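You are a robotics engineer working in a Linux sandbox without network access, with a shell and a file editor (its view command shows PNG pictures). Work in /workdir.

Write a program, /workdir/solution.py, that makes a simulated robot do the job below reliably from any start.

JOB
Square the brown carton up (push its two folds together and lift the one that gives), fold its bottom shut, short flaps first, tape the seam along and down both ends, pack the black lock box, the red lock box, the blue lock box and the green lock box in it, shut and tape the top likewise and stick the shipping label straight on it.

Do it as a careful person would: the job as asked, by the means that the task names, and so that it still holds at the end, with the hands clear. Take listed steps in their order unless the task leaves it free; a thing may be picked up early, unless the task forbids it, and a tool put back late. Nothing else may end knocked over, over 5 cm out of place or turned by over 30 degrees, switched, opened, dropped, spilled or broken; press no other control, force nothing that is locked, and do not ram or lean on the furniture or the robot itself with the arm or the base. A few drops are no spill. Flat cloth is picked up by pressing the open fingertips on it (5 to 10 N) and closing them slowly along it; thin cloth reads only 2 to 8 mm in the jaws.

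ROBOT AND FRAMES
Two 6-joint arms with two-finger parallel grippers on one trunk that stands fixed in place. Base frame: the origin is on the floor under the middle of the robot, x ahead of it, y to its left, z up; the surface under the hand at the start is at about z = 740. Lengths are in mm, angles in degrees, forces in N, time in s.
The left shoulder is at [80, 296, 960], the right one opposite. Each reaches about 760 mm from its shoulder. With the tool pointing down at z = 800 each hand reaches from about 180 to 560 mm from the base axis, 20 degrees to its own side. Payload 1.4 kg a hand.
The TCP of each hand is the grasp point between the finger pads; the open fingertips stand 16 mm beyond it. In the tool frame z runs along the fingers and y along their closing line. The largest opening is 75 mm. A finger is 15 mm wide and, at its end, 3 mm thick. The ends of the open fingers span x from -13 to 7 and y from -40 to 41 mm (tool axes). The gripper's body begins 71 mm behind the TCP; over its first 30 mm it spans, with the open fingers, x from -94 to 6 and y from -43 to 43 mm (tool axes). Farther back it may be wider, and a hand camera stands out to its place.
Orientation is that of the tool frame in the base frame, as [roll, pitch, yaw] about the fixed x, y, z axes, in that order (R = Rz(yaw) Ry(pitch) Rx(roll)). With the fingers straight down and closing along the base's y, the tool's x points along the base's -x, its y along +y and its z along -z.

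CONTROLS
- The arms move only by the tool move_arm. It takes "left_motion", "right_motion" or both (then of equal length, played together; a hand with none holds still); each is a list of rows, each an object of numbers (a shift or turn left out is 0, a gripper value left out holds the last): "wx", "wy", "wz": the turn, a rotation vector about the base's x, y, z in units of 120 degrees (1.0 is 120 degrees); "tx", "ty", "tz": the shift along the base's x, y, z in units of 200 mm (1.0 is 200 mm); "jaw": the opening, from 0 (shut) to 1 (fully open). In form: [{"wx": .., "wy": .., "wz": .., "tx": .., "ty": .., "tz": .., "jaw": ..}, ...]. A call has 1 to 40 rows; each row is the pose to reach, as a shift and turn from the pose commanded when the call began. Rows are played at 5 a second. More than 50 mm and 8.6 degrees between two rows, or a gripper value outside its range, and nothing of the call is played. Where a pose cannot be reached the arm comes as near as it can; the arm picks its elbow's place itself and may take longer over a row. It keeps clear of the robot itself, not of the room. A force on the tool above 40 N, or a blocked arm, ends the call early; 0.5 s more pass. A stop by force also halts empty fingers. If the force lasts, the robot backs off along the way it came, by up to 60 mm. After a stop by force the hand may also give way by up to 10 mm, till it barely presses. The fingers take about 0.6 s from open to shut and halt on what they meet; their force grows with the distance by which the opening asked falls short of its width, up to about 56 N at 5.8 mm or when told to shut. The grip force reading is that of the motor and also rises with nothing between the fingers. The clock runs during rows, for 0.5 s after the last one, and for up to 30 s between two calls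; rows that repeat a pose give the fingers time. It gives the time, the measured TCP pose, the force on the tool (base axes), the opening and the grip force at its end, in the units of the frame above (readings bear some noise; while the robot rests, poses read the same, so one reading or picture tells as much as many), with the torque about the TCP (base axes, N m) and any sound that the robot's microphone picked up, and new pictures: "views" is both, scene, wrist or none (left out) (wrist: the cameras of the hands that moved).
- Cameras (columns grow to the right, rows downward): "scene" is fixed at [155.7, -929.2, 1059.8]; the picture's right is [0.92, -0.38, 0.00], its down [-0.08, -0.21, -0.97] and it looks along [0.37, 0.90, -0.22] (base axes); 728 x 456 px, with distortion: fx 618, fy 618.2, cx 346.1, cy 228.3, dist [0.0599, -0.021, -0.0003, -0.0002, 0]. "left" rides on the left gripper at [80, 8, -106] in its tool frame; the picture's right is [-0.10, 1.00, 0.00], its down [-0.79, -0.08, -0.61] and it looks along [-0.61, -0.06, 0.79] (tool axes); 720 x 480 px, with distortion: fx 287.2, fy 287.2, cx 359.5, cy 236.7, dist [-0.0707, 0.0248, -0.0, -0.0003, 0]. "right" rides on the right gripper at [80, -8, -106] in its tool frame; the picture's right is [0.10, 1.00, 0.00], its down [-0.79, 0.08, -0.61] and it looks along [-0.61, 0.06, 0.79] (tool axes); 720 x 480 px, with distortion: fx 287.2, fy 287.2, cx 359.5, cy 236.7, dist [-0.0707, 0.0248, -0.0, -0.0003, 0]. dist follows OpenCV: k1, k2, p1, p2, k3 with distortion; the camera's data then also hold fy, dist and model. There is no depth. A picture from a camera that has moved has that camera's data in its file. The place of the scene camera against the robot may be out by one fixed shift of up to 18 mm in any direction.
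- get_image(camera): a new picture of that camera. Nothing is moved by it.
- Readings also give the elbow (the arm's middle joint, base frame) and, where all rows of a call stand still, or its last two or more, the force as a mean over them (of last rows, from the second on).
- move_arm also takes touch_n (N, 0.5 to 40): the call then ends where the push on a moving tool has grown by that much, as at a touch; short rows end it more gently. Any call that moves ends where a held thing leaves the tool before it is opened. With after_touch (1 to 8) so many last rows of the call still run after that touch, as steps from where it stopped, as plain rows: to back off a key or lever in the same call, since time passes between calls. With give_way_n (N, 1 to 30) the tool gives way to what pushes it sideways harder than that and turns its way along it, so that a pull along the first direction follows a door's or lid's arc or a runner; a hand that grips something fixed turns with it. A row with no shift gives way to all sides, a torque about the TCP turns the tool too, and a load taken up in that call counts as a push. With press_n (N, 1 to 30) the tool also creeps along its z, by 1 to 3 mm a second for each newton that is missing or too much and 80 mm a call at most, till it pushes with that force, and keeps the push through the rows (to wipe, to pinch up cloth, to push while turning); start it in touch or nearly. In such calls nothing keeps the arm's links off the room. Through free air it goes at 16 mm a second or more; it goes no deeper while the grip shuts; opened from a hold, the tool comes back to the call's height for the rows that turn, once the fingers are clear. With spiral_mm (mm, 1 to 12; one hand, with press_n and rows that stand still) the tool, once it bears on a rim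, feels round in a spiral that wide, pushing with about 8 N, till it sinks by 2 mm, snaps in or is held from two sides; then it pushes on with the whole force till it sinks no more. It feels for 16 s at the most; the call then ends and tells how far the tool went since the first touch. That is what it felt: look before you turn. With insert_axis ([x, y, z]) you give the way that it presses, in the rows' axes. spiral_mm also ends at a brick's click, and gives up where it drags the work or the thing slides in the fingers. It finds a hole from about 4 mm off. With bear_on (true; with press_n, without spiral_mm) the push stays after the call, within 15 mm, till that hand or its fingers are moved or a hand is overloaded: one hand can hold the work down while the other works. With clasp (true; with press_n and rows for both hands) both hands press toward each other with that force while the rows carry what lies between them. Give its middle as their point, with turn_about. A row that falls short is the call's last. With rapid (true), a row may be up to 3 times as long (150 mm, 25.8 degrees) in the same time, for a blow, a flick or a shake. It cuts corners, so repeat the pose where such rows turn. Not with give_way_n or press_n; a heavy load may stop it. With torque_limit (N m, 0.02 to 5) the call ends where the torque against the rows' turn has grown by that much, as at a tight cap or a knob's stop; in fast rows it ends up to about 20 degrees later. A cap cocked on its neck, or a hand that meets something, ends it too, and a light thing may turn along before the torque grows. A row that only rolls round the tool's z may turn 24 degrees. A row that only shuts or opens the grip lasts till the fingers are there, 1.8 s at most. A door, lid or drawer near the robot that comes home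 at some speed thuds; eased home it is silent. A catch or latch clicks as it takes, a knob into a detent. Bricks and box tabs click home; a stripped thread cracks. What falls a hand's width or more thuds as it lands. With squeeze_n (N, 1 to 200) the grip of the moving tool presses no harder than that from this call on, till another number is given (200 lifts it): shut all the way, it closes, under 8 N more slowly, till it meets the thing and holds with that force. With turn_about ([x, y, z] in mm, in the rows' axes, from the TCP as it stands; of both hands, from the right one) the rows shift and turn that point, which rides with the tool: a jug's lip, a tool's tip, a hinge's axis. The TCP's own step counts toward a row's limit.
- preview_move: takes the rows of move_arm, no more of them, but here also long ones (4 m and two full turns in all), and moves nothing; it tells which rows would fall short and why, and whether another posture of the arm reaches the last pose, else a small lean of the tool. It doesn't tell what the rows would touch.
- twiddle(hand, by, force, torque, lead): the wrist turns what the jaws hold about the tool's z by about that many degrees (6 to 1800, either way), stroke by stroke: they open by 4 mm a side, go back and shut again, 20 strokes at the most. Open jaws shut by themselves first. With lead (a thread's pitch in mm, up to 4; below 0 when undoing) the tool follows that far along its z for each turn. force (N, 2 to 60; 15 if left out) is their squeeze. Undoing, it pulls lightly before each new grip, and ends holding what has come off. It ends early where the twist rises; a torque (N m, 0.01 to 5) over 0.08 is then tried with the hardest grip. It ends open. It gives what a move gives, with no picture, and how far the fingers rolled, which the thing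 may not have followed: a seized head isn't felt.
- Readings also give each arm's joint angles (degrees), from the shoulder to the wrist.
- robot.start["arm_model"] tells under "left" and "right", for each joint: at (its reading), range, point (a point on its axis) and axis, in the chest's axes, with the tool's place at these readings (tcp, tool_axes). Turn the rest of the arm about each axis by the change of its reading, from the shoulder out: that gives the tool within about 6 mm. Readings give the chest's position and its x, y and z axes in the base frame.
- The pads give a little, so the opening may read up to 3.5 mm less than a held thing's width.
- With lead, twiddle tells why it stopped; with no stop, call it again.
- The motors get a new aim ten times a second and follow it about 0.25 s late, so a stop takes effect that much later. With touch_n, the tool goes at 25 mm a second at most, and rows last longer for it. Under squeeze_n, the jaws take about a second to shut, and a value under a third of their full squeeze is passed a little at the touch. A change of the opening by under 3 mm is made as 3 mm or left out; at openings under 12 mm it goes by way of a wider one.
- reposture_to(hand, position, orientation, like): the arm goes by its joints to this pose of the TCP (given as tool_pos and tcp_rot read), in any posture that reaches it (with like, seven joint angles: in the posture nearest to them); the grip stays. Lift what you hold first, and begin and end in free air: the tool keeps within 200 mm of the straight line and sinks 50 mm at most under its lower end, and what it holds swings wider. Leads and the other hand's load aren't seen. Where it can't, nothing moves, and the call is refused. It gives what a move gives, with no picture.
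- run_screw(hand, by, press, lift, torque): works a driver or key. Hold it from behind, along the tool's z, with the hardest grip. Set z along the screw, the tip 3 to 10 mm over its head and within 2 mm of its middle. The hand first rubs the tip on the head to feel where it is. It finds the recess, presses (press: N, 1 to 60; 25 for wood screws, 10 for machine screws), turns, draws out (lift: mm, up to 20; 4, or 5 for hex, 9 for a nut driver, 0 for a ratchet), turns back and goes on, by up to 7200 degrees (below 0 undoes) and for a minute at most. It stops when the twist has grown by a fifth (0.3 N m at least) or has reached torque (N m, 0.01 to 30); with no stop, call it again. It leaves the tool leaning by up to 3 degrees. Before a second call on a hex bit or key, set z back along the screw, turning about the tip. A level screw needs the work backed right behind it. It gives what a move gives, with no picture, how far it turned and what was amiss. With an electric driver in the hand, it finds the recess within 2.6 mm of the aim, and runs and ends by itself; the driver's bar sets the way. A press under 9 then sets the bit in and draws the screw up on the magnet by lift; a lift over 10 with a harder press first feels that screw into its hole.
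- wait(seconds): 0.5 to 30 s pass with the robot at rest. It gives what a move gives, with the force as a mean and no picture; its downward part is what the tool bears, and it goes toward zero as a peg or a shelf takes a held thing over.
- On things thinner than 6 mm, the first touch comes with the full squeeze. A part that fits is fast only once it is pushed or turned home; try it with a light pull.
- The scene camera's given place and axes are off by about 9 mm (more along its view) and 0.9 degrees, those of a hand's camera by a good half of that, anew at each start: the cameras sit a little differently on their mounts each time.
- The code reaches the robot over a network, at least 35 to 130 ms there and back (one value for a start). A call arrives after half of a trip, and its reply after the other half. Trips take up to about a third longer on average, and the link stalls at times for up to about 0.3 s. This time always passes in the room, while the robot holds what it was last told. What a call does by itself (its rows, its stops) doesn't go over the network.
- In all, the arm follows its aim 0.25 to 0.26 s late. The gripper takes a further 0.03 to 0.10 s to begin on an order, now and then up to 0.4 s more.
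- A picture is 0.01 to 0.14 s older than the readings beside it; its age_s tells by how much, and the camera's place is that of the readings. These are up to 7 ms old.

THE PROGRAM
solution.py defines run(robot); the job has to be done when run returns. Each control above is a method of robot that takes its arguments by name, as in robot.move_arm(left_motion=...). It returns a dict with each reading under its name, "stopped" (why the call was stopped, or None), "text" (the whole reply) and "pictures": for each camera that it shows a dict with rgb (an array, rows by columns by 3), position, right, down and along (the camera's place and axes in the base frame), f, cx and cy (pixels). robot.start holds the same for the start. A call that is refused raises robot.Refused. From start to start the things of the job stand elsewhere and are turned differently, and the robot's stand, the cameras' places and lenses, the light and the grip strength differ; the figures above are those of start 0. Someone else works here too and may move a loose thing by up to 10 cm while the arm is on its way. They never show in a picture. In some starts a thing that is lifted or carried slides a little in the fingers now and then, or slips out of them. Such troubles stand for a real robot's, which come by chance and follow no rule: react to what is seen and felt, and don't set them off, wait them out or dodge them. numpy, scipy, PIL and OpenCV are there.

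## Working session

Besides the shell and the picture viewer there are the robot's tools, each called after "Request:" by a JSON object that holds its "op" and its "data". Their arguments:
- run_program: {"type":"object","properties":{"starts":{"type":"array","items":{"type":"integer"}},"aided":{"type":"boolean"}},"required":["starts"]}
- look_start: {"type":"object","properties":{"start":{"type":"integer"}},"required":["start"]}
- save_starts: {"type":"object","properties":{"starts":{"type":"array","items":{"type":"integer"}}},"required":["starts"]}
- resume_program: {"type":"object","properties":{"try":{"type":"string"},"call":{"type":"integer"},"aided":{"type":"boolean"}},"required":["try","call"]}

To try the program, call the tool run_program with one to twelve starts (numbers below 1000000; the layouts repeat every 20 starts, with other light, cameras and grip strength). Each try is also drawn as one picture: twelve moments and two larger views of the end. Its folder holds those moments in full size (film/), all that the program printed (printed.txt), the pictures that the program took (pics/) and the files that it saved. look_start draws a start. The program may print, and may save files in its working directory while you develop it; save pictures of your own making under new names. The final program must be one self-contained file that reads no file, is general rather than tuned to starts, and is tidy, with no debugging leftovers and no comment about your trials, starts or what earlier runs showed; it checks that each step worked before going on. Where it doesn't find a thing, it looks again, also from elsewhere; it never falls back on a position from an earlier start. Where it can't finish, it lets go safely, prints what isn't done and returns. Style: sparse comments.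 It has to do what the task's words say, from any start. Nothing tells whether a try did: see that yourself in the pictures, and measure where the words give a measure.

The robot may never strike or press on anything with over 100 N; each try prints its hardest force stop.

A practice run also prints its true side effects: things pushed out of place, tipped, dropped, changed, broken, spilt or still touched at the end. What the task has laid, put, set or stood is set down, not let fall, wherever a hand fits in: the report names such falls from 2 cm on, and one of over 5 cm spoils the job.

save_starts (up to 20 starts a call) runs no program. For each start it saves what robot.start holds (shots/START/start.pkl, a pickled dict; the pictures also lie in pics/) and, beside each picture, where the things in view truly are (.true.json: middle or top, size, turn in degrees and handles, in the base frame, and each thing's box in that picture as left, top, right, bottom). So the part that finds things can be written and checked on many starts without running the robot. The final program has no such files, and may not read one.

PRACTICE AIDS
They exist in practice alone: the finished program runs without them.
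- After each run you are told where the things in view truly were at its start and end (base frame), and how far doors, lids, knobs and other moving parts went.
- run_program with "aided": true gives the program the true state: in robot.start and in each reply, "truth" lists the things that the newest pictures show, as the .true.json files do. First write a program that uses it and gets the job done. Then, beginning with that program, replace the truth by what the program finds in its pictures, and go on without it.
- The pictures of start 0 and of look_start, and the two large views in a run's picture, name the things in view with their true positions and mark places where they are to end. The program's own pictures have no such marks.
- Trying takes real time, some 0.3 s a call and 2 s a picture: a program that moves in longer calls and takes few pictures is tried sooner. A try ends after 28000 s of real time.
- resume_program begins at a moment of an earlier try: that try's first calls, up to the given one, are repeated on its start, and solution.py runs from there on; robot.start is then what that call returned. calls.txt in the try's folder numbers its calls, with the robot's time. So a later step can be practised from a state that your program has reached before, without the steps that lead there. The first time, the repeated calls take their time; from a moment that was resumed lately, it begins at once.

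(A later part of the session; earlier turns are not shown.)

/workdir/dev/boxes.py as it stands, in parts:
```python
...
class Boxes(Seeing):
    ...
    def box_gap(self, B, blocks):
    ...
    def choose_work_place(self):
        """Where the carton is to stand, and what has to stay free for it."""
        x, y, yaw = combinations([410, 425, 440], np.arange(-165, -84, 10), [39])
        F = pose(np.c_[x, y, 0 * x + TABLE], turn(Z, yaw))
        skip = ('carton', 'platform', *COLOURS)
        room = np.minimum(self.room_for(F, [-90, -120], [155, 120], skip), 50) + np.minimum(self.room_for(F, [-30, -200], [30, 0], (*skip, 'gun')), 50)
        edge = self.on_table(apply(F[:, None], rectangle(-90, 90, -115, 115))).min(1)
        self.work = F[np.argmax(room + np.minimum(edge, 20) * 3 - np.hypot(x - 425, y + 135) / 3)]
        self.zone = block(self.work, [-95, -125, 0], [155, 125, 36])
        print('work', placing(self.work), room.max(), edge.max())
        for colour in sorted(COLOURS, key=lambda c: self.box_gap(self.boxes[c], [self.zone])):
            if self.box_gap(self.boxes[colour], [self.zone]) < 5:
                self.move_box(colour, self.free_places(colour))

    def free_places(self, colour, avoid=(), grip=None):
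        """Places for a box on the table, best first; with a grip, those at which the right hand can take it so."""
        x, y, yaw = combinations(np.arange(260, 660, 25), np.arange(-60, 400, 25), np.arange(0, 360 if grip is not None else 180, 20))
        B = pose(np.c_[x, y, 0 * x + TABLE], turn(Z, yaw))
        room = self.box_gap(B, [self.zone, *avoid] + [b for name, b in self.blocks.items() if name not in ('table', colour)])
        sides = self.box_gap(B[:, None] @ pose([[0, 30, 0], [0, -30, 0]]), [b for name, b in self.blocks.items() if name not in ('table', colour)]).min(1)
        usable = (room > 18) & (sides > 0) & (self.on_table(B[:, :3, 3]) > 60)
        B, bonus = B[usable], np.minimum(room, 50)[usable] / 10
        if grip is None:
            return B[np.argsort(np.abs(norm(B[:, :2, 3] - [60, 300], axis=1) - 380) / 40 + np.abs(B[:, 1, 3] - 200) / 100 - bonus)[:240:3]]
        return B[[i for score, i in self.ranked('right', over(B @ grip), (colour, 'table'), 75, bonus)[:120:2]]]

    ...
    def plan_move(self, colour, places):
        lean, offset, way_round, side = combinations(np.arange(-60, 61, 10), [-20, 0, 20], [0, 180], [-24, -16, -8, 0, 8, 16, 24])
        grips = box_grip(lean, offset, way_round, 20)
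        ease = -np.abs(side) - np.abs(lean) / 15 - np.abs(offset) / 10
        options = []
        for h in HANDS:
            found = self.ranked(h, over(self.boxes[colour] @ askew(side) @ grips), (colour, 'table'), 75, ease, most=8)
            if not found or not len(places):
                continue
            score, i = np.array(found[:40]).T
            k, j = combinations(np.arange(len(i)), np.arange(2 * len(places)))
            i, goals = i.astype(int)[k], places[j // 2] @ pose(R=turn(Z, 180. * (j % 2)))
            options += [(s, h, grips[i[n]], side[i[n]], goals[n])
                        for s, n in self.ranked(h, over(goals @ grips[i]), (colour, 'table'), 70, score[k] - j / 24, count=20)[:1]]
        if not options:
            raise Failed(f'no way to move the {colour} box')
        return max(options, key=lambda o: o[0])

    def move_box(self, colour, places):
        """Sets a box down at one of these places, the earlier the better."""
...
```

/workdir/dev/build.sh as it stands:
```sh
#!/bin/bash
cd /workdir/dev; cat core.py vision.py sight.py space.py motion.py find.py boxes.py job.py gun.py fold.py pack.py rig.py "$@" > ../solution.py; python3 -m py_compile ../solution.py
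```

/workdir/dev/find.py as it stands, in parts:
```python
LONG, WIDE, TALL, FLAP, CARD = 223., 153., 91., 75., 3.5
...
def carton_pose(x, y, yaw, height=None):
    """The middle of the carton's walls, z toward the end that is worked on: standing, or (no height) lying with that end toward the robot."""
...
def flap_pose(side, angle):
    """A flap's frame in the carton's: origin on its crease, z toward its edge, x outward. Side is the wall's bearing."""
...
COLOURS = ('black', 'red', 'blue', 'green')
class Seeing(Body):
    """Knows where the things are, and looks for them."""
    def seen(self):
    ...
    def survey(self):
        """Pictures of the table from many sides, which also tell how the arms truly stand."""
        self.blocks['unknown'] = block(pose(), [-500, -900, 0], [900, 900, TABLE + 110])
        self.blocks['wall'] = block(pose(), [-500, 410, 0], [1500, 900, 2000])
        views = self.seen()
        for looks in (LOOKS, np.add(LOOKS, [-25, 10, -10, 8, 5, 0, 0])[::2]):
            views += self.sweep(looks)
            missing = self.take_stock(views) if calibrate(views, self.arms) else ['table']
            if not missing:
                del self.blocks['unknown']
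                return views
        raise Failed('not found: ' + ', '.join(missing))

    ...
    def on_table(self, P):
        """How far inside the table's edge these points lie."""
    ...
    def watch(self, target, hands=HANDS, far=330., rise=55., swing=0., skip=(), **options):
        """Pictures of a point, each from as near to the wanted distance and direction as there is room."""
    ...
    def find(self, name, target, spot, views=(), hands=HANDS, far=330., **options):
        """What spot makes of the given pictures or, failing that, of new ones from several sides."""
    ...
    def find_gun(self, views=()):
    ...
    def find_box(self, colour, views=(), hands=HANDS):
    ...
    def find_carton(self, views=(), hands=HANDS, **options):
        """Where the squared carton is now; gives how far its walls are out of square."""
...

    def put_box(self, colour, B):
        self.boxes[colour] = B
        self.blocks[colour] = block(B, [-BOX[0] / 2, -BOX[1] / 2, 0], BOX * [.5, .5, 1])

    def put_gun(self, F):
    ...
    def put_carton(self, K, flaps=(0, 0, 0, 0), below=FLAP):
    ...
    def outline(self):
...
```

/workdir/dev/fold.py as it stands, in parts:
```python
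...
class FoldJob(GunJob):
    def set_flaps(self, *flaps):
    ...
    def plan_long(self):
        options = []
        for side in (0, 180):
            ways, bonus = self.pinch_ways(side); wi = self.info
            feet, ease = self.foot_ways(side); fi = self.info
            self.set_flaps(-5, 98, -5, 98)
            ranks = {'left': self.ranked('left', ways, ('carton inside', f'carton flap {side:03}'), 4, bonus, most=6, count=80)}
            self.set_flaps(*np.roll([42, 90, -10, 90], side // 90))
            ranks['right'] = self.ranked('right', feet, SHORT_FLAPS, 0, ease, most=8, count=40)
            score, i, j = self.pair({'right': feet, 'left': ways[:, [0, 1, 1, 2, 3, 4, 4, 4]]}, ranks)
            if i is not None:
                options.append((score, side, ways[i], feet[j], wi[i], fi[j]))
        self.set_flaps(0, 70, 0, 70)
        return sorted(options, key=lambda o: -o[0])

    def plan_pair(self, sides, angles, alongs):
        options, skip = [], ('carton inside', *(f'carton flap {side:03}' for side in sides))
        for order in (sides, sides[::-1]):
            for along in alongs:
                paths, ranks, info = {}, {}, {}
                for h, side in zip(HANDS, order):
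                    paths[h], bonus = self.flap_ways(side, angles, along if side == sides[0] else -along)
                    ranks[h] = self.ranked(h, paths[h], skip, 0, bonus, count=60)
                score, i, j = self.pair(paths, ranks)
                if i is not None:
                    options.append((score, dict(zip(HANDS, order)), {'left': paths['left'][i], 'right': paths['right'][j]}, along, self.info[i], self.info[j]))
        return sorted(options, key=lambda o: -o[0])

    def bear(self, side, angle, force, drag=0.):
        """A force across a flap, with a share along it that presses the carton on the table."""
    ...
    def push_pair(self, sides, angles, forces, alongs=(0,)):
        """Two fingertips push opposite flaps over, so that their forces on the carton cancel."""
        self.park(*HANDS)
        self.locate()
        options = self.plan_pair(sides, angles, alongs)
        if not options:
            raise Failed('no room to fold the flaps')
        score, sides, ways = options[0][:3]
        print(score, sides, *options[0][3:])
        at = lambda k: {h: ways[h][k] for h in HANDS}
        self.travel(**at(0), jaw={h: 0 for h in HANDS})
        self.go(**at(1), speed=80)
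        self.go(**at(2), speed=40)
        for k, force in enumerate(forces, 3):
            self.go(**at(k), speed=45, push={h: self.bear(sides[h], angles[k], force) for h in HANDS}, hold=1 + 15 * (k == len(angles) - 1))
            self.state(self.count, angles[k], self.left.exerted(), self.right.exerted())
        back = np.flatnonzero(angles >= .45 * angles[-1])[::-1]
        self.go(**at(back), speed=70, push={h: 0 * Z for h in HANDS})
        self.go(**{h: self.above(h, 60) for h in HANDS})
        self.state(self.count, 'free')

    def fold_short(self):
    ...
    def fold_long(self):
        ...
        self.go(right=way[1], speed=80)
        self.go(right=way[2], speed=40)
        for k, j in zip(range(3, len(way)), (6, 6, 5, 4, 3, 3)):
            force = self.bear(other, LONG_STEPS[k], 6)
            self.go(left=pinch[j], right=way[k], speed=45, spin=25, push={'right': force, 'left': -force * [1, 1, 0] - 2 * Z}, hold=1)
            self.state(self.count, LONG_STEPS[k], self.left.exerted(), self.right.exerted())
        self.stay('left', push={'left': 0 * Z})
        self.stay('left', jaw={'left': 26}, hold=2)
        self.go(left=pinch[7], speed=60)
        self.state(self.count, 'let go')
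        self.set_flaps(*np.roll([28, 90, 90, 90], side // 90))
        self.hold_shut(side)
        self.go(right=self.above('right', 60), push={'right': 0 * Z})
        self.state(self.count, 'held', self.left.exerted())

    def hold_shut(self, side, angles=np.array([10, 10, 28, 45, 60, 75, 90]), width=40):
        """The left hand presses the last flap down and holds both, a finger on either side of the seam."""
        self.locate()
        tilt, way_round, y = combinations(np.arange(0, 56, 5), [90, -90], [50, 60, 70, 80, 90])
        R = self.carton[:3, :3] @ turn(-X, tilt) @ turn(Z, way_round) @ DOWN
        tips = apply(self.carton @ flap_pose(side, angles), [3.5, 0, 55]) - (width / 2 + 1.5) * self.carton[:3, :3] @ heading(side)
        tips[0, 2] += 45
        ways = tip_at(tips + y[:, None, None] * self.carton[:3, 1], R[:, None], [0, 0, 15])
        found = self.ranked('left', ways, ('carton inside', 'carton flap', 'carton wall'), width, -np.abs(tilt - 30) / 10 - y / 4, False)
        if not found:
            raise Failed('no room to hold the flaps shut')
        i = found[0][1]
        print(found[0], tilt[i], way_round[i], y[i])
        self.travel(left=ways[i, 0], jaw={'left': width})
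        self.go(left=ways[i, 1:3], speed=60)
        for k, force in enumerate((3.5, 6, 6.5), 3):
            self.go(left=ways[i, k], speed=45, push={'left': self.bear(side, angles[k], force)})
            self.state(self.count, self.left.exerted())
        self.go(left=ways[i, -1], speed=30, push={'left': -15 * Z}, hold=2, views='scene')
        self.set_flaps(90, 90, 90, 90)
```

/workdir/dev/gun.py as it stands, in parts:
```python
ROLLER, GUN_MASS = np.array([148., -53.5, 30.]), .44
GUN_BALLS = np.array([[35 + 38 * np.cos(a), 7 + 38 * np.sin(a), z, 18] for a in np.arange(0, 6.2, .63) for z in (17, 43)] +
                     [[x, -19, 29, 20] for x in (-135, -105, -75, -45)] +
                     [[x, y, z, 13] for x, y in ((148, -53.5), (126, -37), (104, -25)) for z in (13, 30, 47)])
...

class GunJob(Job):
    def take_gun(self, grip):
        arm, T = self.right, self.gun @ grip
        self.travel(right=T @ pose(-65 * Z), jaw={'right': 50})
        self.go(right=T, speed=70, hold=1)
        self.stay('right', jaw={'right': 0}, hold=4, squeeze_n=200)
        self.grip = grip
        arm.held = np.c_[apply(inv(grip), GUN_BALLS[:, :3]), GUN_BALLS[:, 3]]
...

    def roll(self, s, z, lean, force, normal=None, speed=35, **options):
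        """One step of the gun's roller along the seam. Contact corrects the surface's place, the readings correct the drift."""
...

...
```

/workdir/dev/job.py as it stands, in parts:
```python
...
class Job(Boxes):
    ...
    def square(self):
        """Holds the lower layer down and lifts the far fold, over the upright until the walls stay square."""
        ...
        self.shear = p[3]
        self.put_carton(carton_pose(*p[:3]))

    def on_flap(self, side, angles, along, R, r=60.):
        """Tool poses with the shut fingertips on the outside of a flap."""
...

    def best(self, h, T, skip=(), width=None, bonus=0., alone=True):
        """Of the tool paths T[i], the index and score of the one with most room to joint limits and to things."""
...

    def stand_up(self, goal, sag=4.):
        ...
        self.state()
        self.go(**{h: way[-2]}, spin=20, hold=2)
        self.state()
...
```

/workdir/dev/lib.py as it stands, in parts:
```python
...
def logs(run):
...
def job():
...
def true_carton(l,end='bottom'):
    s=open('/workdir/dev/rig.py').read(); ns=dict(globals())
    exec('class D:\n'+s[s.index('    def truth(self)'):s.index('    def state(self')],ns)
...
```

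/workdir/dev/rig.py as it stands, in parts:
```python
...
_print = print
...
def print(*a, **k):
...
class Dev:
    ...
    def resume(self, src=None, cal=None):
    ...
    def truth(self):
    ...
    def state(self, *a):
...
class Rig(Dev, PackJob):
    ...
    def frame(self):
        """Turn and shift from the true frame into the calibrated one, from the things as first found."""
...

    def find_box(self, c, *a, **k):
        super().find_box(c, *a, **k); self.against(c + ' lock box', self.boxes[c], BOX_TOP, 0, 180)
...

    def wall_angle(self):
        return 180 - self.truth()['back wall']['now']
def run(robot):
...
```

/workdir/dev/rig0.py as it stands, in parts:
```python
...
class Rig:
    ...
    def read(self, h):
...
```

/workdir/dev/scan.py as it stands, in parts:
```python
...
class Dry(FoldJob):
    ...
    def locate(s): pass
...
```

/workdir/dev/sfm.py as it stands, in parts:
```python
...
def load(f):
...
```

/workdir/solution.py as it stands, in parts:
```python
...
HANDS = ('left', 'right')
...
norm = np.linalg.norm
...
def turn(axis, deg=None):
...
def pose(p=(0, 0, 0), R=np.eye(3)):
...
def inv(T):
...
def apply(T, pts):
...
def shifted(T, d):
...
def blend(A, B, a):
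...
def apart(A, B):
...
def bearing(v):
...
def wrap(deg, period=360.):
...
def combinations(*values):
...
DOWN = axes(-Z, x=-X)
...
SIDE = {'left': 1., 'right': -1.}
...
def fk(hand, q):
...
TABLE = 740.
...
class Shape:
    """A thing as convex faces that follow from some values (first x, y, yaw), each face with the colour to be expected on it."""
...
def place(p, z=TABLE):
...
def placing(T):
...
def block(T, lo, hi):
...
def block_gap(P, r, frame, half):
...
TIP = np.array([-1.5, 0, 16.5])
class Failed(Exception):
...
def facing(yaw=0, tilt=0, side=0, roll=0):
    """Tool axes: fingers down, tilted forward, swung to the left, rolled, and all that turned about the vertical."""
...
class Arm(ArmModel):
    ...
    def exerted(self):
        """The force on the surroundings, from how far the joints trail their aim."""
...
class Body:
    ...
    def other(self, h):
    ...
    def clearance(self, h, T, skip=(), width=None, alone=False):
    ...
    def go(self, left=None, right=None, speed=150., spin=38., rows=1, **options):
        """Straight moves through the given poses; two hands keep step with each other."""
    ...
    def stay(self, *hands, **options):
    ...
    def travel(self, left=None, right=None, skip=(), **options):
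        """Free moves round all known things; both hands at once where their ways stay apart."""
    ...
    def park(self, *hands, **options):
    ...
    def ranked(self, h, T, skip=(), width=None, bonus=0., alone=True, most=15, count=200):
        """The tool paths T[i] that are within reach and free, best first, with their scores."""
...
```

```bash
cd /workdir; cat > /tmp/t1.py <<'E'
exec(open('/workdir/dev/lib.py').read())
L=logs('051_start0')
print([(n,l['reply']['left_gripper_width'],l['reply']['left_finger_force'],l['reply']['right_gripper_width'],l['reply']['right_finger_force']) for n,l in L.items() if 46<n<66][:12])
L=logs('061_start0')
print([(n,l['reply']['left_gripper_width'],l['reply']['left_finger_force'],l['reply']['right_gripper_width'],l['reply']['right_finger_force']) for n,l in L.items() if 130<n<175 and (0.3<l['reply']['left_gripper_width']<8 or .3<l['reply']['right_gripper_width']<8)])
E
python3 /tmp/t1.py; cat dev/e27.py dev/e28.py dev/e32.py dev/e33.py | grep -v '^$'
```

```text
[(47, 0.0, 41.6, 0.0, 41.0), (48, 30.0, 0.0, 0.0, 41.0), (49, 30.0, 0.0, 0.0, 40.8), (50, 2.9, 32.6, 0.0, 41.0), (51, 2.9, 32.7, 0.0, 40.9), (52, 2.9, 32.9, 0.0, 41.1), (53, 2.9, 32.4, 0.0, 40.7), (54, 2.9, 32.5, 0.0, 41.1), (55, 2.9, 32.3, 0.0, 40.9), (56, 2.9, 32.6, 0.0, 41.2), (57, 2.9, 32.5, 0.0, 40.6), (58, 2.9, 32.3, 0.0, 41.0)]
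[(152, 3.1, 23.7, 0.0, 43.2), (153, 3.0, 23.6, 0.0, 42.7), (154, 3.0, 23.3, 0.0, 43.1), (155, 3.0, 23.1, 0.0, 43.0)]
SRC = ('049_start0', None)
def main(g):
    g.quiet = True
    g.set_flaps(90, 90, 90, 90)
    g.steady(gun_on(g.seam, [60, 105, 130, 125, 125, 130.], [12, 12, 12, -20, -55, -55.], [25, 38, 42, 45, 46, 24]) @ g.grip)
    for s in (45, 75, 105):
        g.roll(s, 12, np.interp(s, [15, 105], [15, 40]), [0, 0, -4], Z)
    g.roll(113, 14, 42, [0, 0, 0])
    g.roll(135, 12, 44, [0, 0, 0])
    g.roll(135, -10, 46, [0, 0, 0])
    for z, f in ((-10, 1), (-25, 1), (-25, 2), (-40, 2), (-40, 3), (-55, 3)):
        g.roll(125, z, 46, [-f, 0, 0], X, left=g.left.goal, views='both' if z == -55 else None)
    for s, lean in ((126, 38), (129, 31), (132, 24)):
        g.roll(s, -55, lean, [-3, 0, 0], left=g.left.goal, views='both')
    g.roll(160, -55, 30, [0, 0, 0], left=g.left.goal, views='both')
    g.go(left=shifted(g.left.goal, 25 * Z), push={'left': 0 * Z}, speed=50)
    g.look('left', apply(g.seam, [113, 0, -30]), g.seam[:3, :3] @ [.8, -1, .4], (190, 230, 270, 310), 100)
SRC = ('028_start0', None)
def main(g):
    g.quiet = True
    del g.blocks['carton']; g.put_carton(g.carton_true()); g.park(*HANDS)
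    goal = carton_pose(425, -135, 39, TALL / 2 + FLAP)
    g.stand_up(goal)
    g.put_carton(goal)
    g.fold_short()
    g.fold_long()
    g.take_gun(pose([-66, -19, 24], facing(0, 0)))
    g.lay_gun(pose([400, -490, TABLE], turn(Z, 60)))
    g.take_gun(pose([-47, -19, 24], facing(0, 25, 0, 180)))
    g.locate()
    g.tape()
    for z, f in ((-10, 1), (-25, 1), (-25, 2), (-40, 2), (-40, 3), (-55, 3)):
        g.roll(125, z, 46, [-f, 0, 0], X, left=g.left.goal, views='both' if z == -55 else None)
    for s, lean in ((126, 38), (129, 31), (132, 24)):
        g.roll(s, -55, lean, [-3, 0, 0], left=g.left.goal, views='both')
    g.roll(160, -55, 30, [0, 0, 0], left=g.left.goal, views='both')
    g.go(left=shifted(g.left.goal, 25 * Z), push={'left': 0 * Z}, speed=50)
    g.look('left', apply(g.seam, [113, 0, -30]), g.seam[:3, :3] @ [.8, -1, .4], (190, 230, 270, 310), 100)
SRC = ('056_start0', None)
def main(g):
    g.quiet = True
    S = g.carton
    base = {h: g.arms[h].goal for h in HANDS}
    def show(*a):
        K = g.carton_true()
        K = K if K[:3, 1] @ S[:3, 1] > 0 else K @ pose(R=turn(Z, 180))
        print(g.count, *a, rotvec(S[:3, :3].T @ K[:3, :3]), *[apply(inv(K), g.arms[h].tip) for h in HANDS], *[g.arms[h].exerted() @ S[:3, :3] for h in HANDS], apply(inv(S), K[:3, 3]))
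    show()
    for x, z in ((10, 20), (20, 40), (25, 50), (30, 56), (33, 61), (36, 65), (38, 69), (38, 72), (38, 72), (38, 72), (38, 72)):
        g.go(**{h: shifted(base[h], S[:3, :3] @ [x, 0, z]) for h in HANDS}, speed=30)
        show(x, z)
SRC = ('060_start0', None)
def main(g):
    g.quiet = True
    g.locate_lying()
    goal = carton_pose(425, -135, 39, TALL / 2 + 4)
    g.stand_up(goal)
    g.put_carton(goal, (0, 0, 0, 0), 4)
    for c in COLOURS:
        g.find_box(c)
    for c, slot in zip(COLOURS, SLOTS):
        g.pack(c, slot)
    g.park(*HANDS)
```

```bash
cd /workdir; python3 - <<'E'
def sub(p, a, b, new):
    s=open(p).read(); i=s.index(a); j=s.index(b, i) if b else len(s)
    open(p,'w').write(s[:i]+new+s[j:])
def rep(p, a, b):
    s=open(p).read(); assert a in s, a; open(p,'w').write(s.replace(a,b))
sub('dev/job.py', "    def best(self", None, '''    def stand_ways(self, goal, sag=4.):
        """The carton's two ways from lying to standing, and a hand's ways along with them."""
        K, t = self.carton, np.linspace(0, 1, 9)[1:]
        start = bearing(K[:3, 1]) - 90
        y, swing, roll, off, way_round = combinations([-50, -25, 0, 25, 50], np.arange(-45, 46, 15), [90, -90], [0, -10, -20], [0, 1])
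        yaws = (bearing(goal[:3, 0]) - start) % 180 - np.array([[0], [180]])
        path = pose(blend(K, goal, t)[:, :3, 3], turn(Z, start + np.interp(t, [.2, 1], [0, 1]) * yaws) @ turn(Y, 90 * t - 90))
        path = shifted(path, (TABLE + np.interp(t, [.3, .6], [0, 15]) - apply(path[:, :, None], self.outline())[..., 2].min(-1))[..., None] * Z)
        ends = pose(goal[:3, 3], path[:, -1:, :3, :3])
        bend = np.interp(t, [0, .4], [-12, -sag])
        grips = pose(y[:, None] * Y + 54 * Z, turn(X, swing) @ DOWN @ turn(Z, roll))
        first = K @ pose(flap_pose(0, 0)[:3, 3]) @ pose(54 * Z, turn(-Y, off)) @ pose(-54 * Z) @ grips
        carried = (np.concatenate([path, ends, ends], 1) @ flap_pose(0, np.r_[bend, -sag, 0]))[way_round] @ grips[:, None]
        ways = np.concatenate([(first @ pose(-55 * Z))[:, None], first[:, None], carried, carried[:, -1:] @ pose(-45 * Z)], 1)
        bonus = off / 4 - np.abs(y) / 20 - np.abs(swing) / 20 - np.abs(yaws[way_round, 0]) / 25
        self.info = np.c_[y, swing, roll, off, yaws[way_round]]
        return path[way_round], ways, bonus

    def stand_up(self):
        """Takes the lying carton by its upper long flap, lets it swing under the hand and stands it at the work place."""
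        goal = carton_pose(*placing(self.work), TALL / 2 + self.below)
        for attempt in range(6):
            paths, ways, bonus = self.stand_ways(goal)
            found = [(score, h, i) for h in HANDS for score, i in self.ranked(h, ways, ('carton', *COLOURS), 20, bonus, count=60)]
            found = [(score, h, i) for score, h, i in found if self.clearance(h, ways[i, 1], ('carton inside', *COLOURS), 36, True) > 2]
            if not found:
                raise Failed('no way to stand the carton up')
            score, h, i = max(found)
            print('stand', h, round(score, 1), self.info[i])
            swept = [block(K, *self.outline()[[0, -1]]) for K in paths[i]]
            print('   swept', {n[:8]: round(min(block_gap(apply(b[0], self.corners(b[1])), 0, *s) for s in swept)) for n, b in self.blocks.items() if n.startswith(('gun', 'feeder', *COLOURS))})
            self.make_room(swept)
            self.park(self.other(h).hand)
            moved, way = self.arrive({h: ways[i, 0]}, jaw={h: 36}), ways[i]
            if moved is None:
                continue
            way[:3] = moved @ way[:3]
            self.go(**{h: way[1]}, speed=60)
            self.stay(h, jaw={h: 0}, hold=4, squeeze_n=25)
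            if 1 < self.arms[h].width < 6:
                self.go(**{h: way[2:-3]}, speed=100, spin=30, hold=3)
                self.go(**{h: way[-3]}, speed=30)
                self.go(**{h: way[-2]}, spin=20, hold=2)
                self.state(self.arms[h].width)
                self.put_carton(goal, below=self.below)
            self.stay(h, jaw={h: 36}, hold=3)
            self.go(**{h: self.arms[h].goal @ pose(-45 * Z)}, speed=80)
            self.find_carton()
            if self.carton[2, 2] > .5:
                return
        raise Failed('the carton does not stand up')

    def corners(self, half):
        return np.transpose(combinations(*[np.linspace(-a, a, 5) for a in half]))
''')
rep('dev/boxes.py', """        for colour in sorted(COLOURS, key=lambda c: self.box_gap(self.boxes[c], [self.zone])):
            if self.box_gap(self.boxes[colour], [self.zone]) < 5:
                self.move_box(colour, self.free_places(colour))
""", """        self.make_room([self.zone])

    def make_room(self, blocks):
        for colour in sorted(set(COLOURS) & set(self.blocks), key=lambda c: self.box_gap(self.boxes[c], blocks)):
            if self.box_gap(self.boxes[colour], blocks) < 5:
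                self.move_box(colour, self.free_places(colour, blocks))
""")
rep('dev/boxes.py', "np.arange(260, 660, 25), np.arange(-60, 400, 25)", "np.arange(235, 690, 25), np.arange(-385, 400, 25)")
rep('dev/boxes.py', """            return B[np.argsort(np.abs(norm(B[:, :2, 3] - [60, 300], axis=1) - 380) / 40 + np.abs(B[:, 1, 3] - 200) / 100 - bonus)[:240:3]]
""", """            handy = [np.abs(norm(B[:, :2, 3] - [60, 300 * SIDE[h]], axis=1) - 380) / 40 + np.abs(B[:, 1, 3] - 150) / 100 - bonus for h in HANDS]
            return B[np.transpose([np.argsort(cost)[:160:4] for cost in handy]).ravel()]
""")
rep('dev/find.py', "    def put_box(self", '''    def arrive(self, goals, **options):
        """Travels to the goals and looks at the carton from there. Gives the small shift that it has made, or None."""
        K = self.carton
        self.travel(**goals, hold=2, views='wrist', **options)
        self.find_carton(self.seen())
        if np.less(apart(K, self.carton), (12, 5)).all() and all(apart(self.arms[h].goal, T)[0] < 5 for h, T in goals.items()):
            return self.carton @ inv(K)

    def put_box(self''')
rep('dev/job.py', "        self.put_carton(carton_pose(*p[:3]))\n", "        self.put_carton(carton_pose(*p[:3]))\n        self.find_carton()\n")

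sub('dev/gun.py', "class GunJob", "    def roll(", '''def gun_ways(F, grip):
    T = F @ grip
    return np.stack([T @ pose(-65 * Z), T, shifted(T, 35 * Z)], -3)


class GunJob(Job):
    def hold_gun(self, grip):
        self.grip, arm = grip, self.right
        arm.held = np.c_[apply(inv(grip), GUN_BALLS[:, :3]), GUN_BALLS[:, 3]]
        arm.load = (6, apply(inv(grip), [20, -8, 28]), GUN_MASS)
        arm.point = apply(inv(grip), ROLLER)

    def take_gun(self, grip):
        """False where the gun is no longer where it was, or is missed."""
        F, near = self.gun, gun_ways(self.gun, grip)[0]
        self.travel(right=near, jaw={'right': 50}, hold=2, views='wrist')
        self.find_gun(self.seen())
        if not np.less(apart(F, self.gun), (12, 6)).all() or apart(self.right.goal, near)[0] > 5:
            return False
        way = gun_ways(self.gun, grip)
        self.go(right=way[1], speed=70, hold=1)
        self.stay('right', jaw={'right': 0}, hold=4, squeeze_n=200)
        if not 18 < self.right.width < 26:
            self.stay('right', jaw={'right': 50}, hold=2)
            self.go(right=way[0], speed=100)
            return False
        self.hold_gun(grip)
        self.blocks = {name: b for name, b in self.blocks.items() if not name.startswith('gun')}
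        self.go(right=way[2], speed=60, hold=1, views='wrist')
        self.show_gun()
        return True

    def lay_gun(self, F):
        arm, way = self.right, gun_ways(F, self.grip)
        self.travel(right=way[2], views='wrist')
        self.show_gun()
        self.go(right=way[1], speed=40)
        arm.held, arm.load, arm.point = np.zeros((0, 4)), None, TIP
        self.stay('right', hold=1)
        self.stay('right', jaw={'right': 50}, hold=2)
        self.put_gun(F)
        self.go(right=way[0], speed=100, hold=1, views='wrist')
        self.find_gun(self.seen())

    def gun_places(self):
        """Places at which the gun is out of the way and can be taken for work, best first."""
        x, y, yaw = combinations(np.arange(100, 561, 20), np.arange(-680, -329, 20), np.arange(-60, 121, 10))
        F = pose(np.c_[x, y, 0 * x + TABLE], turn(Z, yaw))
        P = apply(F[:, None], GUN_BALLS[::2, :3])
        room = np.min([block_gap(P, 18, *b) for name, b in {**self.blocks, 'zone': self.zone}.items() if not name.startswith(('gun', 'table'))], 0)
        usable = (room > 20) & (self.on_table(P[:, :10]).min(1) > 20) & (self.on_table(P).min(1) > -30)
        F, bonus = F[usable], np.minimum(room, 70)[usable] / 10 - norm(F[usable, :3, 3] - self.home[:3, 3], axis=1) / 60
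        return F[[i for score, i in self.ranked('right', gun_ways(F, WORK_GRIP), ('gun', 'table'), 50, bonus)]]

    def move_gun(self, places):
        x, tilt, roll = combinations([-50, -66], np.arange(-30, 46, 15), [0, 180])
        grips = pose(np.c_[x, 0 * x - 19, 0 * x + 24], facing(0, tilt, 0, roll))
        for attempt in range(4):
            found = np.reshape(self.ranked('right', gun_ways(self.gun, grips), ('gun', 'table'), 50, -np.abs(tilt) / 10), (-1, 2))
            k, j = combinations(np.arange(len(found)), np.arange(len(places)))
            score, i = found[k, 0], found[k, 1].astype(int)
            best = len(k) and self.ranked('right', gun_ways(places[j], grips[i]), ('gun', 'table'), 50, score - j / 10, count=20)
            if not best:
                raise Failed('no way to move the tape gun')
            n = best[0][1]
            print('move gun', placing(places[j[n]]), x[i[n]], tilt[i[n]], roll[i[n]], best[0][0])
            if self.take_gun(grips[i[n]]):
                return self.lay_gun(places[j[n]])
        raise Failed('the tape gun cannot be taken')

    def ready_gun(self):
        """Turns the gun on the table where the hand cannot take it for work as it lies."""
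        found = self.ranked('right', gun_ways(self.gun, WORK_GRIP)[None], ('gun', 'table'), 50)
        if not found or found[0][0] < 4:
            self.move_gun(self.gun_places())

    def fetch_gun(self):
        for attempt in range(4):
            self.ready_gun()
            if self.take_gun(WORK_GRIP):
                return
        raise Failed('the tape gun cannot be taken')

''')
rep('dev/gun.py', "GUN_BALLS = ", "WORK_GRIP = pose([-47, -19, 24], facing(0, 25, 0, 180))\nGUN_BALLS = ")
rep('dev/find.py', """            if not missing:
""", """            if not missing:
                self.home = self.gun
""")
rep('dev/fold.py', """        self.park(*HANDS)
        self.locate()
        options = self.plan_pair(sides, angles, alongs)
        if not options:
            raise Failed('no room to fold the flaps')
        score, sides, ways = options[0][:3]
        print(score, sides, *options[0][3:])
        at = lambda k: {h: ways[h][k] for h in HANDS}
        self.travel(**at(0), jaw={h: 0 for h in HANDS})
""", """        for attempt in range(4):
            options = self.plan_pair(sides, angles, alongs)
            if not options:
                raise Failed('no room to fold the flaps')
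            score, order, ways = options[0][:3]
            print(score, order, *options[0][3:])
            moved = self.arrive({h: ways[h][0] for h in HANDS}, jaw={h: 0 for h in HANDS})
            if moved is not None:
                break
        else:
            raise Failed('the carton does not stay in its place')
        at = lambda k: {h: moved @ ways[h][k] for h in HANDS}
""")
rep('dev/fold.py', "self.bear(sides[h], angles[k], force)", "self.bear(order[h], angles[k], force)")
rep('dev/fold.py', """        self.set_flaps(0, 70, 0, 70)

    def fold_long(self):
        self.park(*HANDS)
        self.locate()
        options = self.plan_long()
        if not options:
            raise Failed('no room to fold the long flaps')
        score, side, pinch, foot = options[0][:4]
        print(score, side, *options[0][4:])
        self.travel(left=pinch[0], right=foot[0], jaw={'right': 0, 'left': 30})
""", """        self.set_flaps(0, 70, 0, 70)
        self.find_carton()

    def fold_long(self):
        for attempt in range(4):
            options = self.plan_long()
            if not options:
                raise Failed('no room to fold the long flaps')
            score, side, pinch, foot = options[0][:4]
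            print(score, side, *options[0][4:])
            moved = self.arrive({'left': pinch[0], 'right': foot[0]}, jaw={'right': 0, 'left': 30})
            if moved is not None:
                break
        else:
            raise Failed('the carton does not stay in its place')
        pinch, foot = moved @ pinch, moved @ foot
""")
rep('dev/fold.py', """        options = []
        for side in (0, 180):
            ways, bonus = self.pinch""", """        options, flaps = [], self.flaps.values()
        for side in (0, 180):
            ways, bonus = self.pinch""")
rep('dev/fold.py', """        self.set_flaps(0, 70, 0, 70)
        return sorted""", """        self.set_flaps(*flaps)
        return sorted""")
rep('dev/fold.py', "        self.go(left=pinch[7], speed=60)\n", "        self.go(left=pinch[7], speed=60, hold=1, views='wrist')\n")
rep('dev/fold.py', """        self.hold_shut(side)
""", """        self.find_carton(self.seen(), ('left',))
        self.hold_shut(side)
""")
rep('dev/fold.py', """either side of the seam.\"\"\"
        self.locate()
""", """either side of the seam.\"\"\"
""")
rep('dev/fold.py', ", hold=2, views='scene')", ", hold=2)")
rep('dev/fold.py', """        self.state(self.count, 'held', self.left.exerted())
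""", """        self.state(self.count, 'held', self.left.exerted())
        self.find_carton(hands=('right',))
""")
rep('dev/rig.py', "    def wall_angle(self):", '''    def show_gun(self):
        t = self.truth().get('blue tape gun')
        F = self.right.now @ inv(self.grip)
        print('   gun', self.count, self.right.width, t and ('err', apply(F, 29 * Z) - apply(self.gauge, t['centre']), round(wrap(bearing(F[:3, 0]) - t['yaw'] - bearing(self.gauge[:3, 0])), 1), t['tilt']), 'F', self.right.exerted())

    def wall_angle(self):''')
rep('dev/rig.py', "def find_box(self, c,", "def find_box(self, c,")
E
cat > dev/e41.py <<'E'


SRC = (None, None)


def main(g):
    g.quiet = True
    g.survey()
    g.frame()
    g.stay('left', 'right')
    print('wall', placing(g.blocks['wall'][0] @ pose(254 * Y)), 'CPU', time.process_time())
    g.choose_work_place()
    g.square()
    g.stand_up()
    g.ready_gun()
    g.fold_short()
    g.fold_long()
    g.fetch_gun()
    print('CPU', time.process_time())
E
cat > dev/dry.py <<'E'
# dry run against a perfect robot and perfect sight: dry.py run call [experiment code]
import os, sys
os.makedirs('/tmp/dry', exist_ok=True); os.chdir('/tmp/dry')
open('out.txt','w').close()
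exec(open('/workdir/solution.py').read())
src, n0 = sys.argv[1], int(sys.argv[2])
class Fake:
    Refused = Exception
    def __init__(s):
        l = [l for l in pickle.load(open(f'/workdir/runs/{src}/log2.pkl','rb')) if l['n']==n0][0]; s.start = dict(l['reply']); s.r = dict(s.start)
    def move_arm(s, **a):
        r = dict(s.r); r.pop('pictures', None); r['truth'] = []
        for h in HANDS:
            if h+'_motion' in a:
                T = fk(h, g.arms[h].q)
                r[h+'_tool_pos'] = list(T[:3,3]); r[h+'_tcp_rot'] = list(Rotation.from_matrix(T[:3,:3]).as_euler('xyz', degrees=True))
                n = len(a[h+'_motion']); j = a[h+'_motion'][-1].get('jaw')
                if j is not None: r[h+'_gripper_width'] = 75*j or {20: 55, 200: 22}.get(a.get('squeeze_n'), 3 * ('squeeze_n' in a))
        r['time'] = round(r['time']+n*.2+.6,1); r['stopped']=None
        s.r = r
        return r
Seeing.seen = lambda s: [0]
def _find(self, name, target, spot, views=(), hands=HANDS, far=330., **options):
    if not views: self.watch(target, hands, far, **options)
    if name == 'carton':
        K = self.carton; return np.array([*K[:2, 3], bearing(K[:3, 1]) - 90, 0, *self.flaps.values()])
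    return placing({'flat carton': self.flat, 'tape gun': self.gun}.get(name, self.boxes.get(name.split()[0])))
Seeing.find = _find
Shape.fit = lambda s, v, p: (np.array(p, float), 1, 1000 - abs(p[3]))
Shape.carried = lambda s, v, F, *a: (F, 1, 1000)
Shape.fits = []
Rig.wall_angle = lambda s: 0
Rig.state = Rig.against = Rig.show_box = Rig.show_gun = Rig.frame = Rig.survey = lambda *a: None
Rig.find_carton = Seeing.find_carton
g = Rig(Fake()).resume(src)
g.__dict__.setdefault('home', g.gun)
try: exec(sys.argv[3]) if len(sys.argv) > 3 else main(g)
except Failed as e: print('FAILED', e)
except Exception as e:
    import traceback; print(traceback.format_exc()[-900:])
_print(open('out.txt').read()[-int(os.environ.get('N', 6000)):], 'end', g.reply['time'], round(time.process_time()), flush=True)
os._exit(0)
E
dev/build.sh e41.py; cat > /tmp/t1.py <<'E'
exec(open('/workdir/dev/lib.py').read())
# give the older survey runs a memo, so that they can be run dry
for r in sorted(glob.glob('/workdir/runs/06[23]_start*/stock.pkl')):
    d=os.path.dirname(r); st=pickle.load(open(r,'rb')); L=pickle.load(open(d+'/log2.pkl','rb'))
    print(d[-11:], list(st), L[-1]['n'])
    corners = cv2.approxPolyDP(st['top'], 15, True)[:, 0].astype(float)
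    for a, b in zip(corners, np.roll(corners, -1, 0)):
        if norm(b - a) > 200 and abs(wrap(bearing(b - a) - 160)) < 45: st['blocks']['wall'] = block(place([*a, bearing(b - a)]), [-1500, -500, 0], [1500, -8, 2000])
    st['blocks'].pop('unknown',None)
    L[-1]['memo'].update({k:v for k,v in st.items() if k not in ('arms','par')}); pickle.dump(L,open(d+'/log2.pkl','wb'))
E
python3 /tmp/t1.py
```

```text
/062_start0 ['blocks', 'top', 'boxes', 'label', 'flat', 'gun'] 14
/063_start1 ['blocks', 'top', 'boxes', 'label', 'flat', 'gun'] 14
063_start11 ['blocks', 'top', 'boxes', 'label', 'flat', 'gun'] 14
063_start16 ['blocks', 'top', 'boxes', 'label', 'flat', 'gun'] 14
063_start18 ['blocks', 'top', 'boxes', 'label', 'flat', 'gun'] 14
063_start19 ['blocks', 'top', 'boxes', 'label', 'flat', 'gun'] 14
/063_start5 ['blocks', 'top', 'boxes', 'label', 'flat', 'gun'] 14
/063_start8 ['blocks', 'top', 'boxes', 'label', 'flat', 'gun'] 14
```

```bash
cd /workdir; ( for r in 062_start0 063_start1 063_start11 063_start16; do echo == $r; timeout 280 python3 dev/dry.py $r 14; done > /tmp/a.txt 2>&1 & ); sed -i "s#/tmp/dry'#/tmp/dry%d' % os.getpid()#g" dev/dry.py; sleep 2; for r in 063_start18 063_start19 063_start5 063_start8; do echo == $r; timeout 140 python3 dev/dry.py $r 14; done > /tmp/b.txt 2>&1; sleep 20; cat /tmp/a.txt /tmp/b.txt | sed -E 's/([0-9]\.[0-9])[0-9]{4,}/\1/g; s/ +/ /g' | cut -c1-170
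```

```text
== 062_start0
resumed 14 62.8
wall [ 898. 490. -179.2] CPU 0.6
work [ 425. -135. 39.] 100.0 53.8
square [419.2 -93.6 -18.3] [(15.575, 33)] [(15.0, 136)] 49.825
Traceback (most recent call last):
 File "/workdir/dev/dry.py", line 37, in <module>
 try: exec(sys.argv[3]) if len(sys.argv) > 3 else main(g)
 ~~~~^^^
 File "<string>", line 2079, in main
 File "<string>", line 1366, in square
TypeError: 'dict' object is not callable

 end 67.2 1
== 063_start1
resumed 14 75.0
wall [898. 520. 180.] CPU 0.6
work [410. -95. 39.] 100.0 104.6
square [469.4 -24.5 9.3] [(15.575, 33)] [(14.25, 137)] 49.025
Traceback (most recent call last):
 File "/workdir/dev/dry.py", line 37, in <module>
 try: exec(sys.argv[3]) if len(sys.argv) > 3 else main(g)
 ~~~~^^^
 File "<string>", line 2079, in main
 File "<string>", line 1366, in square
TypeError: 'dict' object is not callable

 end 79.2 1
== 063_start11
resumed 14 73.9
wall [898. 73. 135.] CPU 0.5
work [ 410. -115. 39.] 89.2 114.7
move black left 29.0 0 [585. 240. 0.]
Traceback (most recent call last):
 File "/workdir/dev/dry.py", line 37, in <module>
 try: exec(sys.argv[3]) if len(sys.argv) > 3 else main(g)
 ~~~~^^^
 File "<string>", line 2078, in main
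 File "<string>", line 1181, in choose_work_place
 File "<string>", line 1186, in make_room
 File "<string>", line 1265, in move_box
 File "<string>", line 1210, in take_box
TypeError: 'dict' object is not callable

 end 78.5 1
== 063_start16
resumed 14 74.7
wall [898. 433. 179.5] CPU 0.5
work [ 425. -135. 39.] 100.0 107.6
move blue right 27.7 0 [ 535. -335. -40.]
Traceback (most recent call last):
 File "/workdir/dev/dry.py", line 37, in <module>
 try: exec(sys.argv[3]) if len(sys.argv) > 3 else main(g)
 ~~~~^^^
 File "<string>", line 2078, in main
 File "<string>", line 1181, in choose_work_place
 File "<string>", line 1186, in make_room
 File "<string>", line 1265, in move_box
 File "<string>", line 1210, in take_box
TypeError: 'dict' object is not callable

 end 80.1 1
== 063_start18
resumed 14 74.1
wall [ 898. 439. -179.4] CPU 0.5
work [ 440. -135. 39.] 100.0 5.6
move blue left 29.9 0 [435. 290. -40.]
Traceback (most recent call last):
 File "/workdir/dev/dry.py", line 37, in <module>
 try: exec(sys.argv[3]) if len(sys.argv) > 3 else main(g)
 ~~~~^^^
 File "<string>", line 2078, in main
 File "<string>", line 1181, in choose_work_place
 File "<string>", line 1186, in make_room
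 File "<string>", line 1265, in move_box
 File "<string>", line 1210, in take_box
TypeError: 'dict' object is not callable

 end 78.9 1
== 063_start19
resumed 14 74.4
wall [898. 70. 134.4] CPU 0.5
work [ 410. -165. 39.] 80.5 66.2
move black left 29.3 0 [460. 115. 100.]
Traceback (most recent call last):
 File "/workdir/dev/dry.py", line 37, in <module>
 try: exec(sys.argv[3]) if len(sys.argv) > 3 else main(g)
 ~~~~^^^
 File "<string>", line 2078, in main
 File "<string>", line 1181, in choose_work_place
 File "<string>", line 1186, in make_room
 File "<string>", line 1265, in move_box
 File "<string>", line 1210, in take_box
TypeError: 'dict' object is not callable

 end 79.2 1
== 063_start5
resumed 14 74.2
wall [ 895. 490. -178.9] CPU 0.6
work [ 440. -135. 39.] 100.0 7.8
square [381.8 -89.1 13.9] [] [(15.0, 136)] -999
square [434.7 -87.1 3.9] [(15.575, 33)] [(15.0, 136)] 50.575
clear []
Traceback (most recent call last):
 File "/workdir/dev/dry.py", line 37, in <module>
 try: exec(sys.argv[3]) if len(sys.argv) > 3 else main(g)
 ~~~~^^^
 File "<string>", line 2079, in main
 File "<string>", line 1361, in square
 File "<string>", line 1335, in slide_flat
 File "<string>", line 2026, in find_flat
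 File "<string>", line 1078, in find_flat
 File "/workdir/dev/dry.py", line 24, in _find
 if not views: self.watch(target, hands, far, **options)
 ~~~~~~~~~~^^^^^^^^^^^^^^^^^^^^^^^^^^^^^^^
 File "<string>", line 1065, in watch
TypeError: 'dict' object is not callable

 end 77.6 1
== 063_start8
resumed 14 75.3
wall [ 898. 436. -179.7] CPU 0.6
work [ 410. -125. 39.] 100.0 56.1
move blue left 29.2 0 [ 410. 165. -100.]
Traceback (most recent call last):
 File "/workdir/dev/dry.py", line 37, in <module>
 try: exec(sys.argv[3]) if len(sys.argv) > 3 else main(g)
 ~~~~^^^
 File "<string>", line 2078, in main
 File "<string>", line 1181, in choose_work_place
 File "<string>", line 1186, in make_room
 File "<string>", line 1265, in move_box
 File "<string>", line 1210, in take_box
TypeError: 'dict' object is not callable

 end 79.7 1
```

```bash
cd /workdir; sed -i "s/^g.__dict__.setdefault('home', g.gun)/g.__dict__.setdefault('home', g.gun); g.__dict__.pop('seen', 0)/" dev/dry.py; cat > dev/dr.sh <<'E'
#!/bin/bash
# dr.sh call code run...: dry runs, two at a time
cd /workdir; n=$1; code=$2; shift; shift
printf '%s\n' "$@" | xargs -P 2 -I{} sh -c "timeout 270 python3 dev/dry.py {} $n \"$code\" > /tmp/dry_{}.txt 2>&1"
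for r in "$@"; do echo == $r; sed -E 's/([0-9]\.[0-9])[0-9]{4,}/\1/g; s/ +/ /g; s/\[ /[/g; s/\. / /g' /tmp/dry_$r.txt | grep -v "^resumed\|^walls\|in hand" | cut -c1-${W:-150}; done
E
chmod +x dev/dr.sh; dev/dr.sh 14 "main(g)" 062_start0 063_start{1,11,16,18,19,5,8}
```

```text
== 062_start0
wall [898 490 -179.2] CPU 0.5
work [425 -135 39.] 100.0 53.8
square [419.2 -93.6 -18.3] [(15.575, 33)] [(15.0, 136)] 49.825
^^^^^
 File "<string>", line 1, in <module>
 File "<string>", line 2079, in main
 File "<string>", line 1386, in square
 File "<string>", line 810, in go
 return _wrapreduction(a, np.maximum, 'max', axis, None, out,
 keepdims=keepdims, initial=initial, where=where)
 return ufunc.reduce(obj, axis, dtype, out, **passkwargs)
 ~~~~~~~~~~~~^^^^^^^^^^^^^^^^^^^^^^^^^^^^^^^^^^^^^
ValueError: setting an array element with a sequence The requested array has an inhomogeneous shape after 1 dimensions The detected shape was (2,) + i

 end 87.8 1
== 063_start1
wall [898 520 180.] CPU 0.5
work [410 -95 39.] 100.0 104.6
square [469.4 -24.5 9.3] [(15.575, 33)] [(14.25, 137)] 49.025
^^^^^
 File "<string>", line 1, in <module>
 File "<string>", line 2079, in main
 File "<string>", line 1386, in square
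 File "<string>", line 810, in go
 return _wrapreduction(a, np.maximum, 'max', axis, None, out,
 keepdims=keepdims, initial=initial, where=where)
 return ufunc.reduce(obj, axis, dtype, out, **passkwargs)
 ~~~~~~~~~~~~^^^^^^^^^^^^^^^^^^^^^^^^^^^^^^^^^^^^^
ValueError: setting an array element with a sequence The requested array has an inhomogeneous shape after 1 dimensions The detected shape was (2,) + i

 end 99.6 1
== 063_start11
wall [898 73 135.] CPU 0.5
work [410 -115 39.] 89.2 114.7
move black left 29.0 0 [585 240 0.]
move blue right 28.375 0 [610 -210 -140.]
square [377.3 -214.3 -53 ] [(15.575, 33)] [] -999
square [386.7 -90.4 -23 ] [(14.575, 26)] [(13.3, 11)] 47.9
clear []
slide [386.7 -90.4 -23 ] right 15.0 0 20 25 -75
square [386.7 -90.4 -23 ] [(14.575, 26)] [(13.3, 11)] 47.9
^^^^^
 File "<string>", line 1, in <module>
 File "<string>", line 2079, in main
 File "<string>", line 1386, in square
 File "<string>", line 810, in go
 return _wrapreduction(a, np.maximum, 'max', axis, None, out,
 keepdims=keepdims, initial=initial, where=where)
 return ufunc.reduce(obj, axis, dtype, out, **passkwargs)
 ~~~~~~~~~~~~^^^^^^^^^^^^^^^^^^^^^^^^^^^^^^^^^^^^^
ValueError: setting an array element with a sequence The requested array has an inhomogeneous shape after 1 dimensions The detected shape was (2,) + i

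 end 152.3 3
== 063_start16
wall [898 433 179.5] CPU 0.5
work [425 -135 39.] 100.0 107.6
move blue right 27.7 0 [535 -335 -40.]
square [282.7 -117.5 6.8] [] [(9.25, 120)] -999
square [355.7 -77.1 -3.2] [] [(15.0, 111)] -999
square [335.7 -77.1 -3.2] [] [(14.25, 112)] -999
square [355.7 -97.1 -3.2] [] [(11.75, 115)] -999
square [375.7 -77.1 -3.2] [] [(15.0, 111)] -999
square [335.7 -97.1 -3.2] [] [(12.5, 116)] -999
square [348.7 -78.9 -13.2] [] [(12.7, 114)] -999
square [328.7 -78.9 -13.2] [] [(10.0, 17)] -999
square [422.7 -77.5 6.8] [(12.7, 40)] [(12.75, 139)] 45.4
clear ['blue']
move blue right 15.7 0 [610 115 20.]
slide [422.7 -77.5 6.8] right 15.0 0 90 25 -75
square [422.7 -77.5 6.8] [(12.7, 40)] [(12.75, 139)] 45.4
^^^^^
 File "<string>", line 1, in <module>
 File "<string>", line 2079, in main
 File "<string>", line 1386, in square
 File "<string>", line 810, in go
 return _wrapreduction(a, np.maximum, 'max', axis, None, out,
 keepdims=keepdims, initial=initial, where=where)
 return ufunc.reduce(obj, axis, dtype, out, **passkwargs)
 ~~~~~~~~~~~~^^^^^^^^^^^^^^^^^^^^^^^^^^^^^^^^^^^^^
ValueError: setting an array element with a sequence The requested array has an inhomogeneous shape after 1 dimensions The detected shape was (2,) + i

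 end 150.7 6
== 063_start18
wall [898 439 -179.4] CPU 0.5
work [440 -135 39.] 100.0 5.6
move blue left 29.9 0 [435 290 -40.]
square [479.5 -114.6 1 ] [(15.575, 33)] [(15.0, 136)] 49.7
^^^^^
 File "<string>", line 1, in <module>
 File "<string>", line 2079, in main
 File "<string>", line 1386, in square
 File "<string>", line 810, in go
 return _wrapreduction(a, np.maximum, 'max', axis, None, out,
 keepdims=keepdims, initial=initial, where=where)
 return ufunc.reduce(obj, axis, dtype, out, **passkwargs)
 ~~~~~~~~~~~~^^^^^^^^^^^^^^^^^^^^^^^^^^^^^^^^^^^^^
ValueError: setting an array element with a sequence The requested array has an inhomogeneous shape after 1 dimensions The detected shape was (2,) + i

 end 114.5 2
== 063_start19
wall [898 70 134.4] CPU 0.5
work [410 -165 39.] 80.5 66.2
move black left 29.3 0 [460 115 100.]
move green right 28.8 0 [460 -385 40.]
square [326.7 -164.6 -29.1] [] [(-7.9, 49)] -999
square [386.7 -124.6 -29.1] [(15.575, 25)] [(11.8, 13)] 47.4
clear []
FAILED the flat carton is out of reach
 end 113.0 4
== 063_start5
wall [895 490 -178.9] CPU 0.5
work [440 -135 39.] 100.0 7.8
square [381.8 -89.1 13.9] [] [(15.0, 136)] -999
square [434.7 -87.1 3.9] [(15.575, 33)] [(15.0, 136)] 50.575
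clear []
slide [434.7 -87.1 3.9] right 9.25 20 90 25 -110
square [434.7 -87.1 3.9] [(15.575, 33)] [(15.0, 136)] 50.575
^^^^^
 File "<string>", line 1, in <module>
 File "<string>", line 2079, in main
 File "<string>", line 1386, in square
 File "<string>", line 810, in go
 return _wrapreduction(a, np.maximum, 'max', axis, None, out,
 keepdims=keepdims, initial=initial, where=where)
 return ufunc.reduce(obj, axis, dtype, out, **passkwargs)
 ~~~~~~~~~~~~^^^^^^^^^^^^^^^^^^^^^^^^^^^^^^^^^^^^^
ValueError: setting an array element with a sequence The requested array has an inhomogeneous shape after 1 dimensions The detected shape was (2,) + i

 end 113.4 3
== 063_start8
wall [898 436 -179.7] CPU 0.5
work [410 -125 39.] 100.0 56.1
move blue left 29.2 0 [410 165 -100.]
square [353.6 -145.5 28.4] [] [(15.0, 136)] -999
square [418.3 -117.2 8.4] [(10.1, 40)] [(15.0, 136)] 41.1
clear []
slide [418.3 -117.2 8.4] right 15.0 0 90 0 -75
square [418.3 -117.2 8.4] [(10.1, 40)] [(15.0, 136)] 41.1
^^^^^
 File "<string>", line 1, in <module>
 File "<string>", line 2079, in main
 File "<string>", line 1386, in square
 File "<string>", line 810, in go
 return _wrapreduction(a, np.maximum, 'max', axis, None, out,
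 keepdims=keepdims, initial=initial, where=where)
 return ufunc.reduce(obj, axis, dtype, out, **passkwargs)
 ~~~~~~~~~~~~^^^^^^^^^^^^^^^^^^^^^^^^^^^^^^^^^^^^^
ValueError: setting an array element with a sequence The requested array has an inhomogeneous shape after 1 dimensions The detected shape was (2,) + i

 end 133.5 5
```

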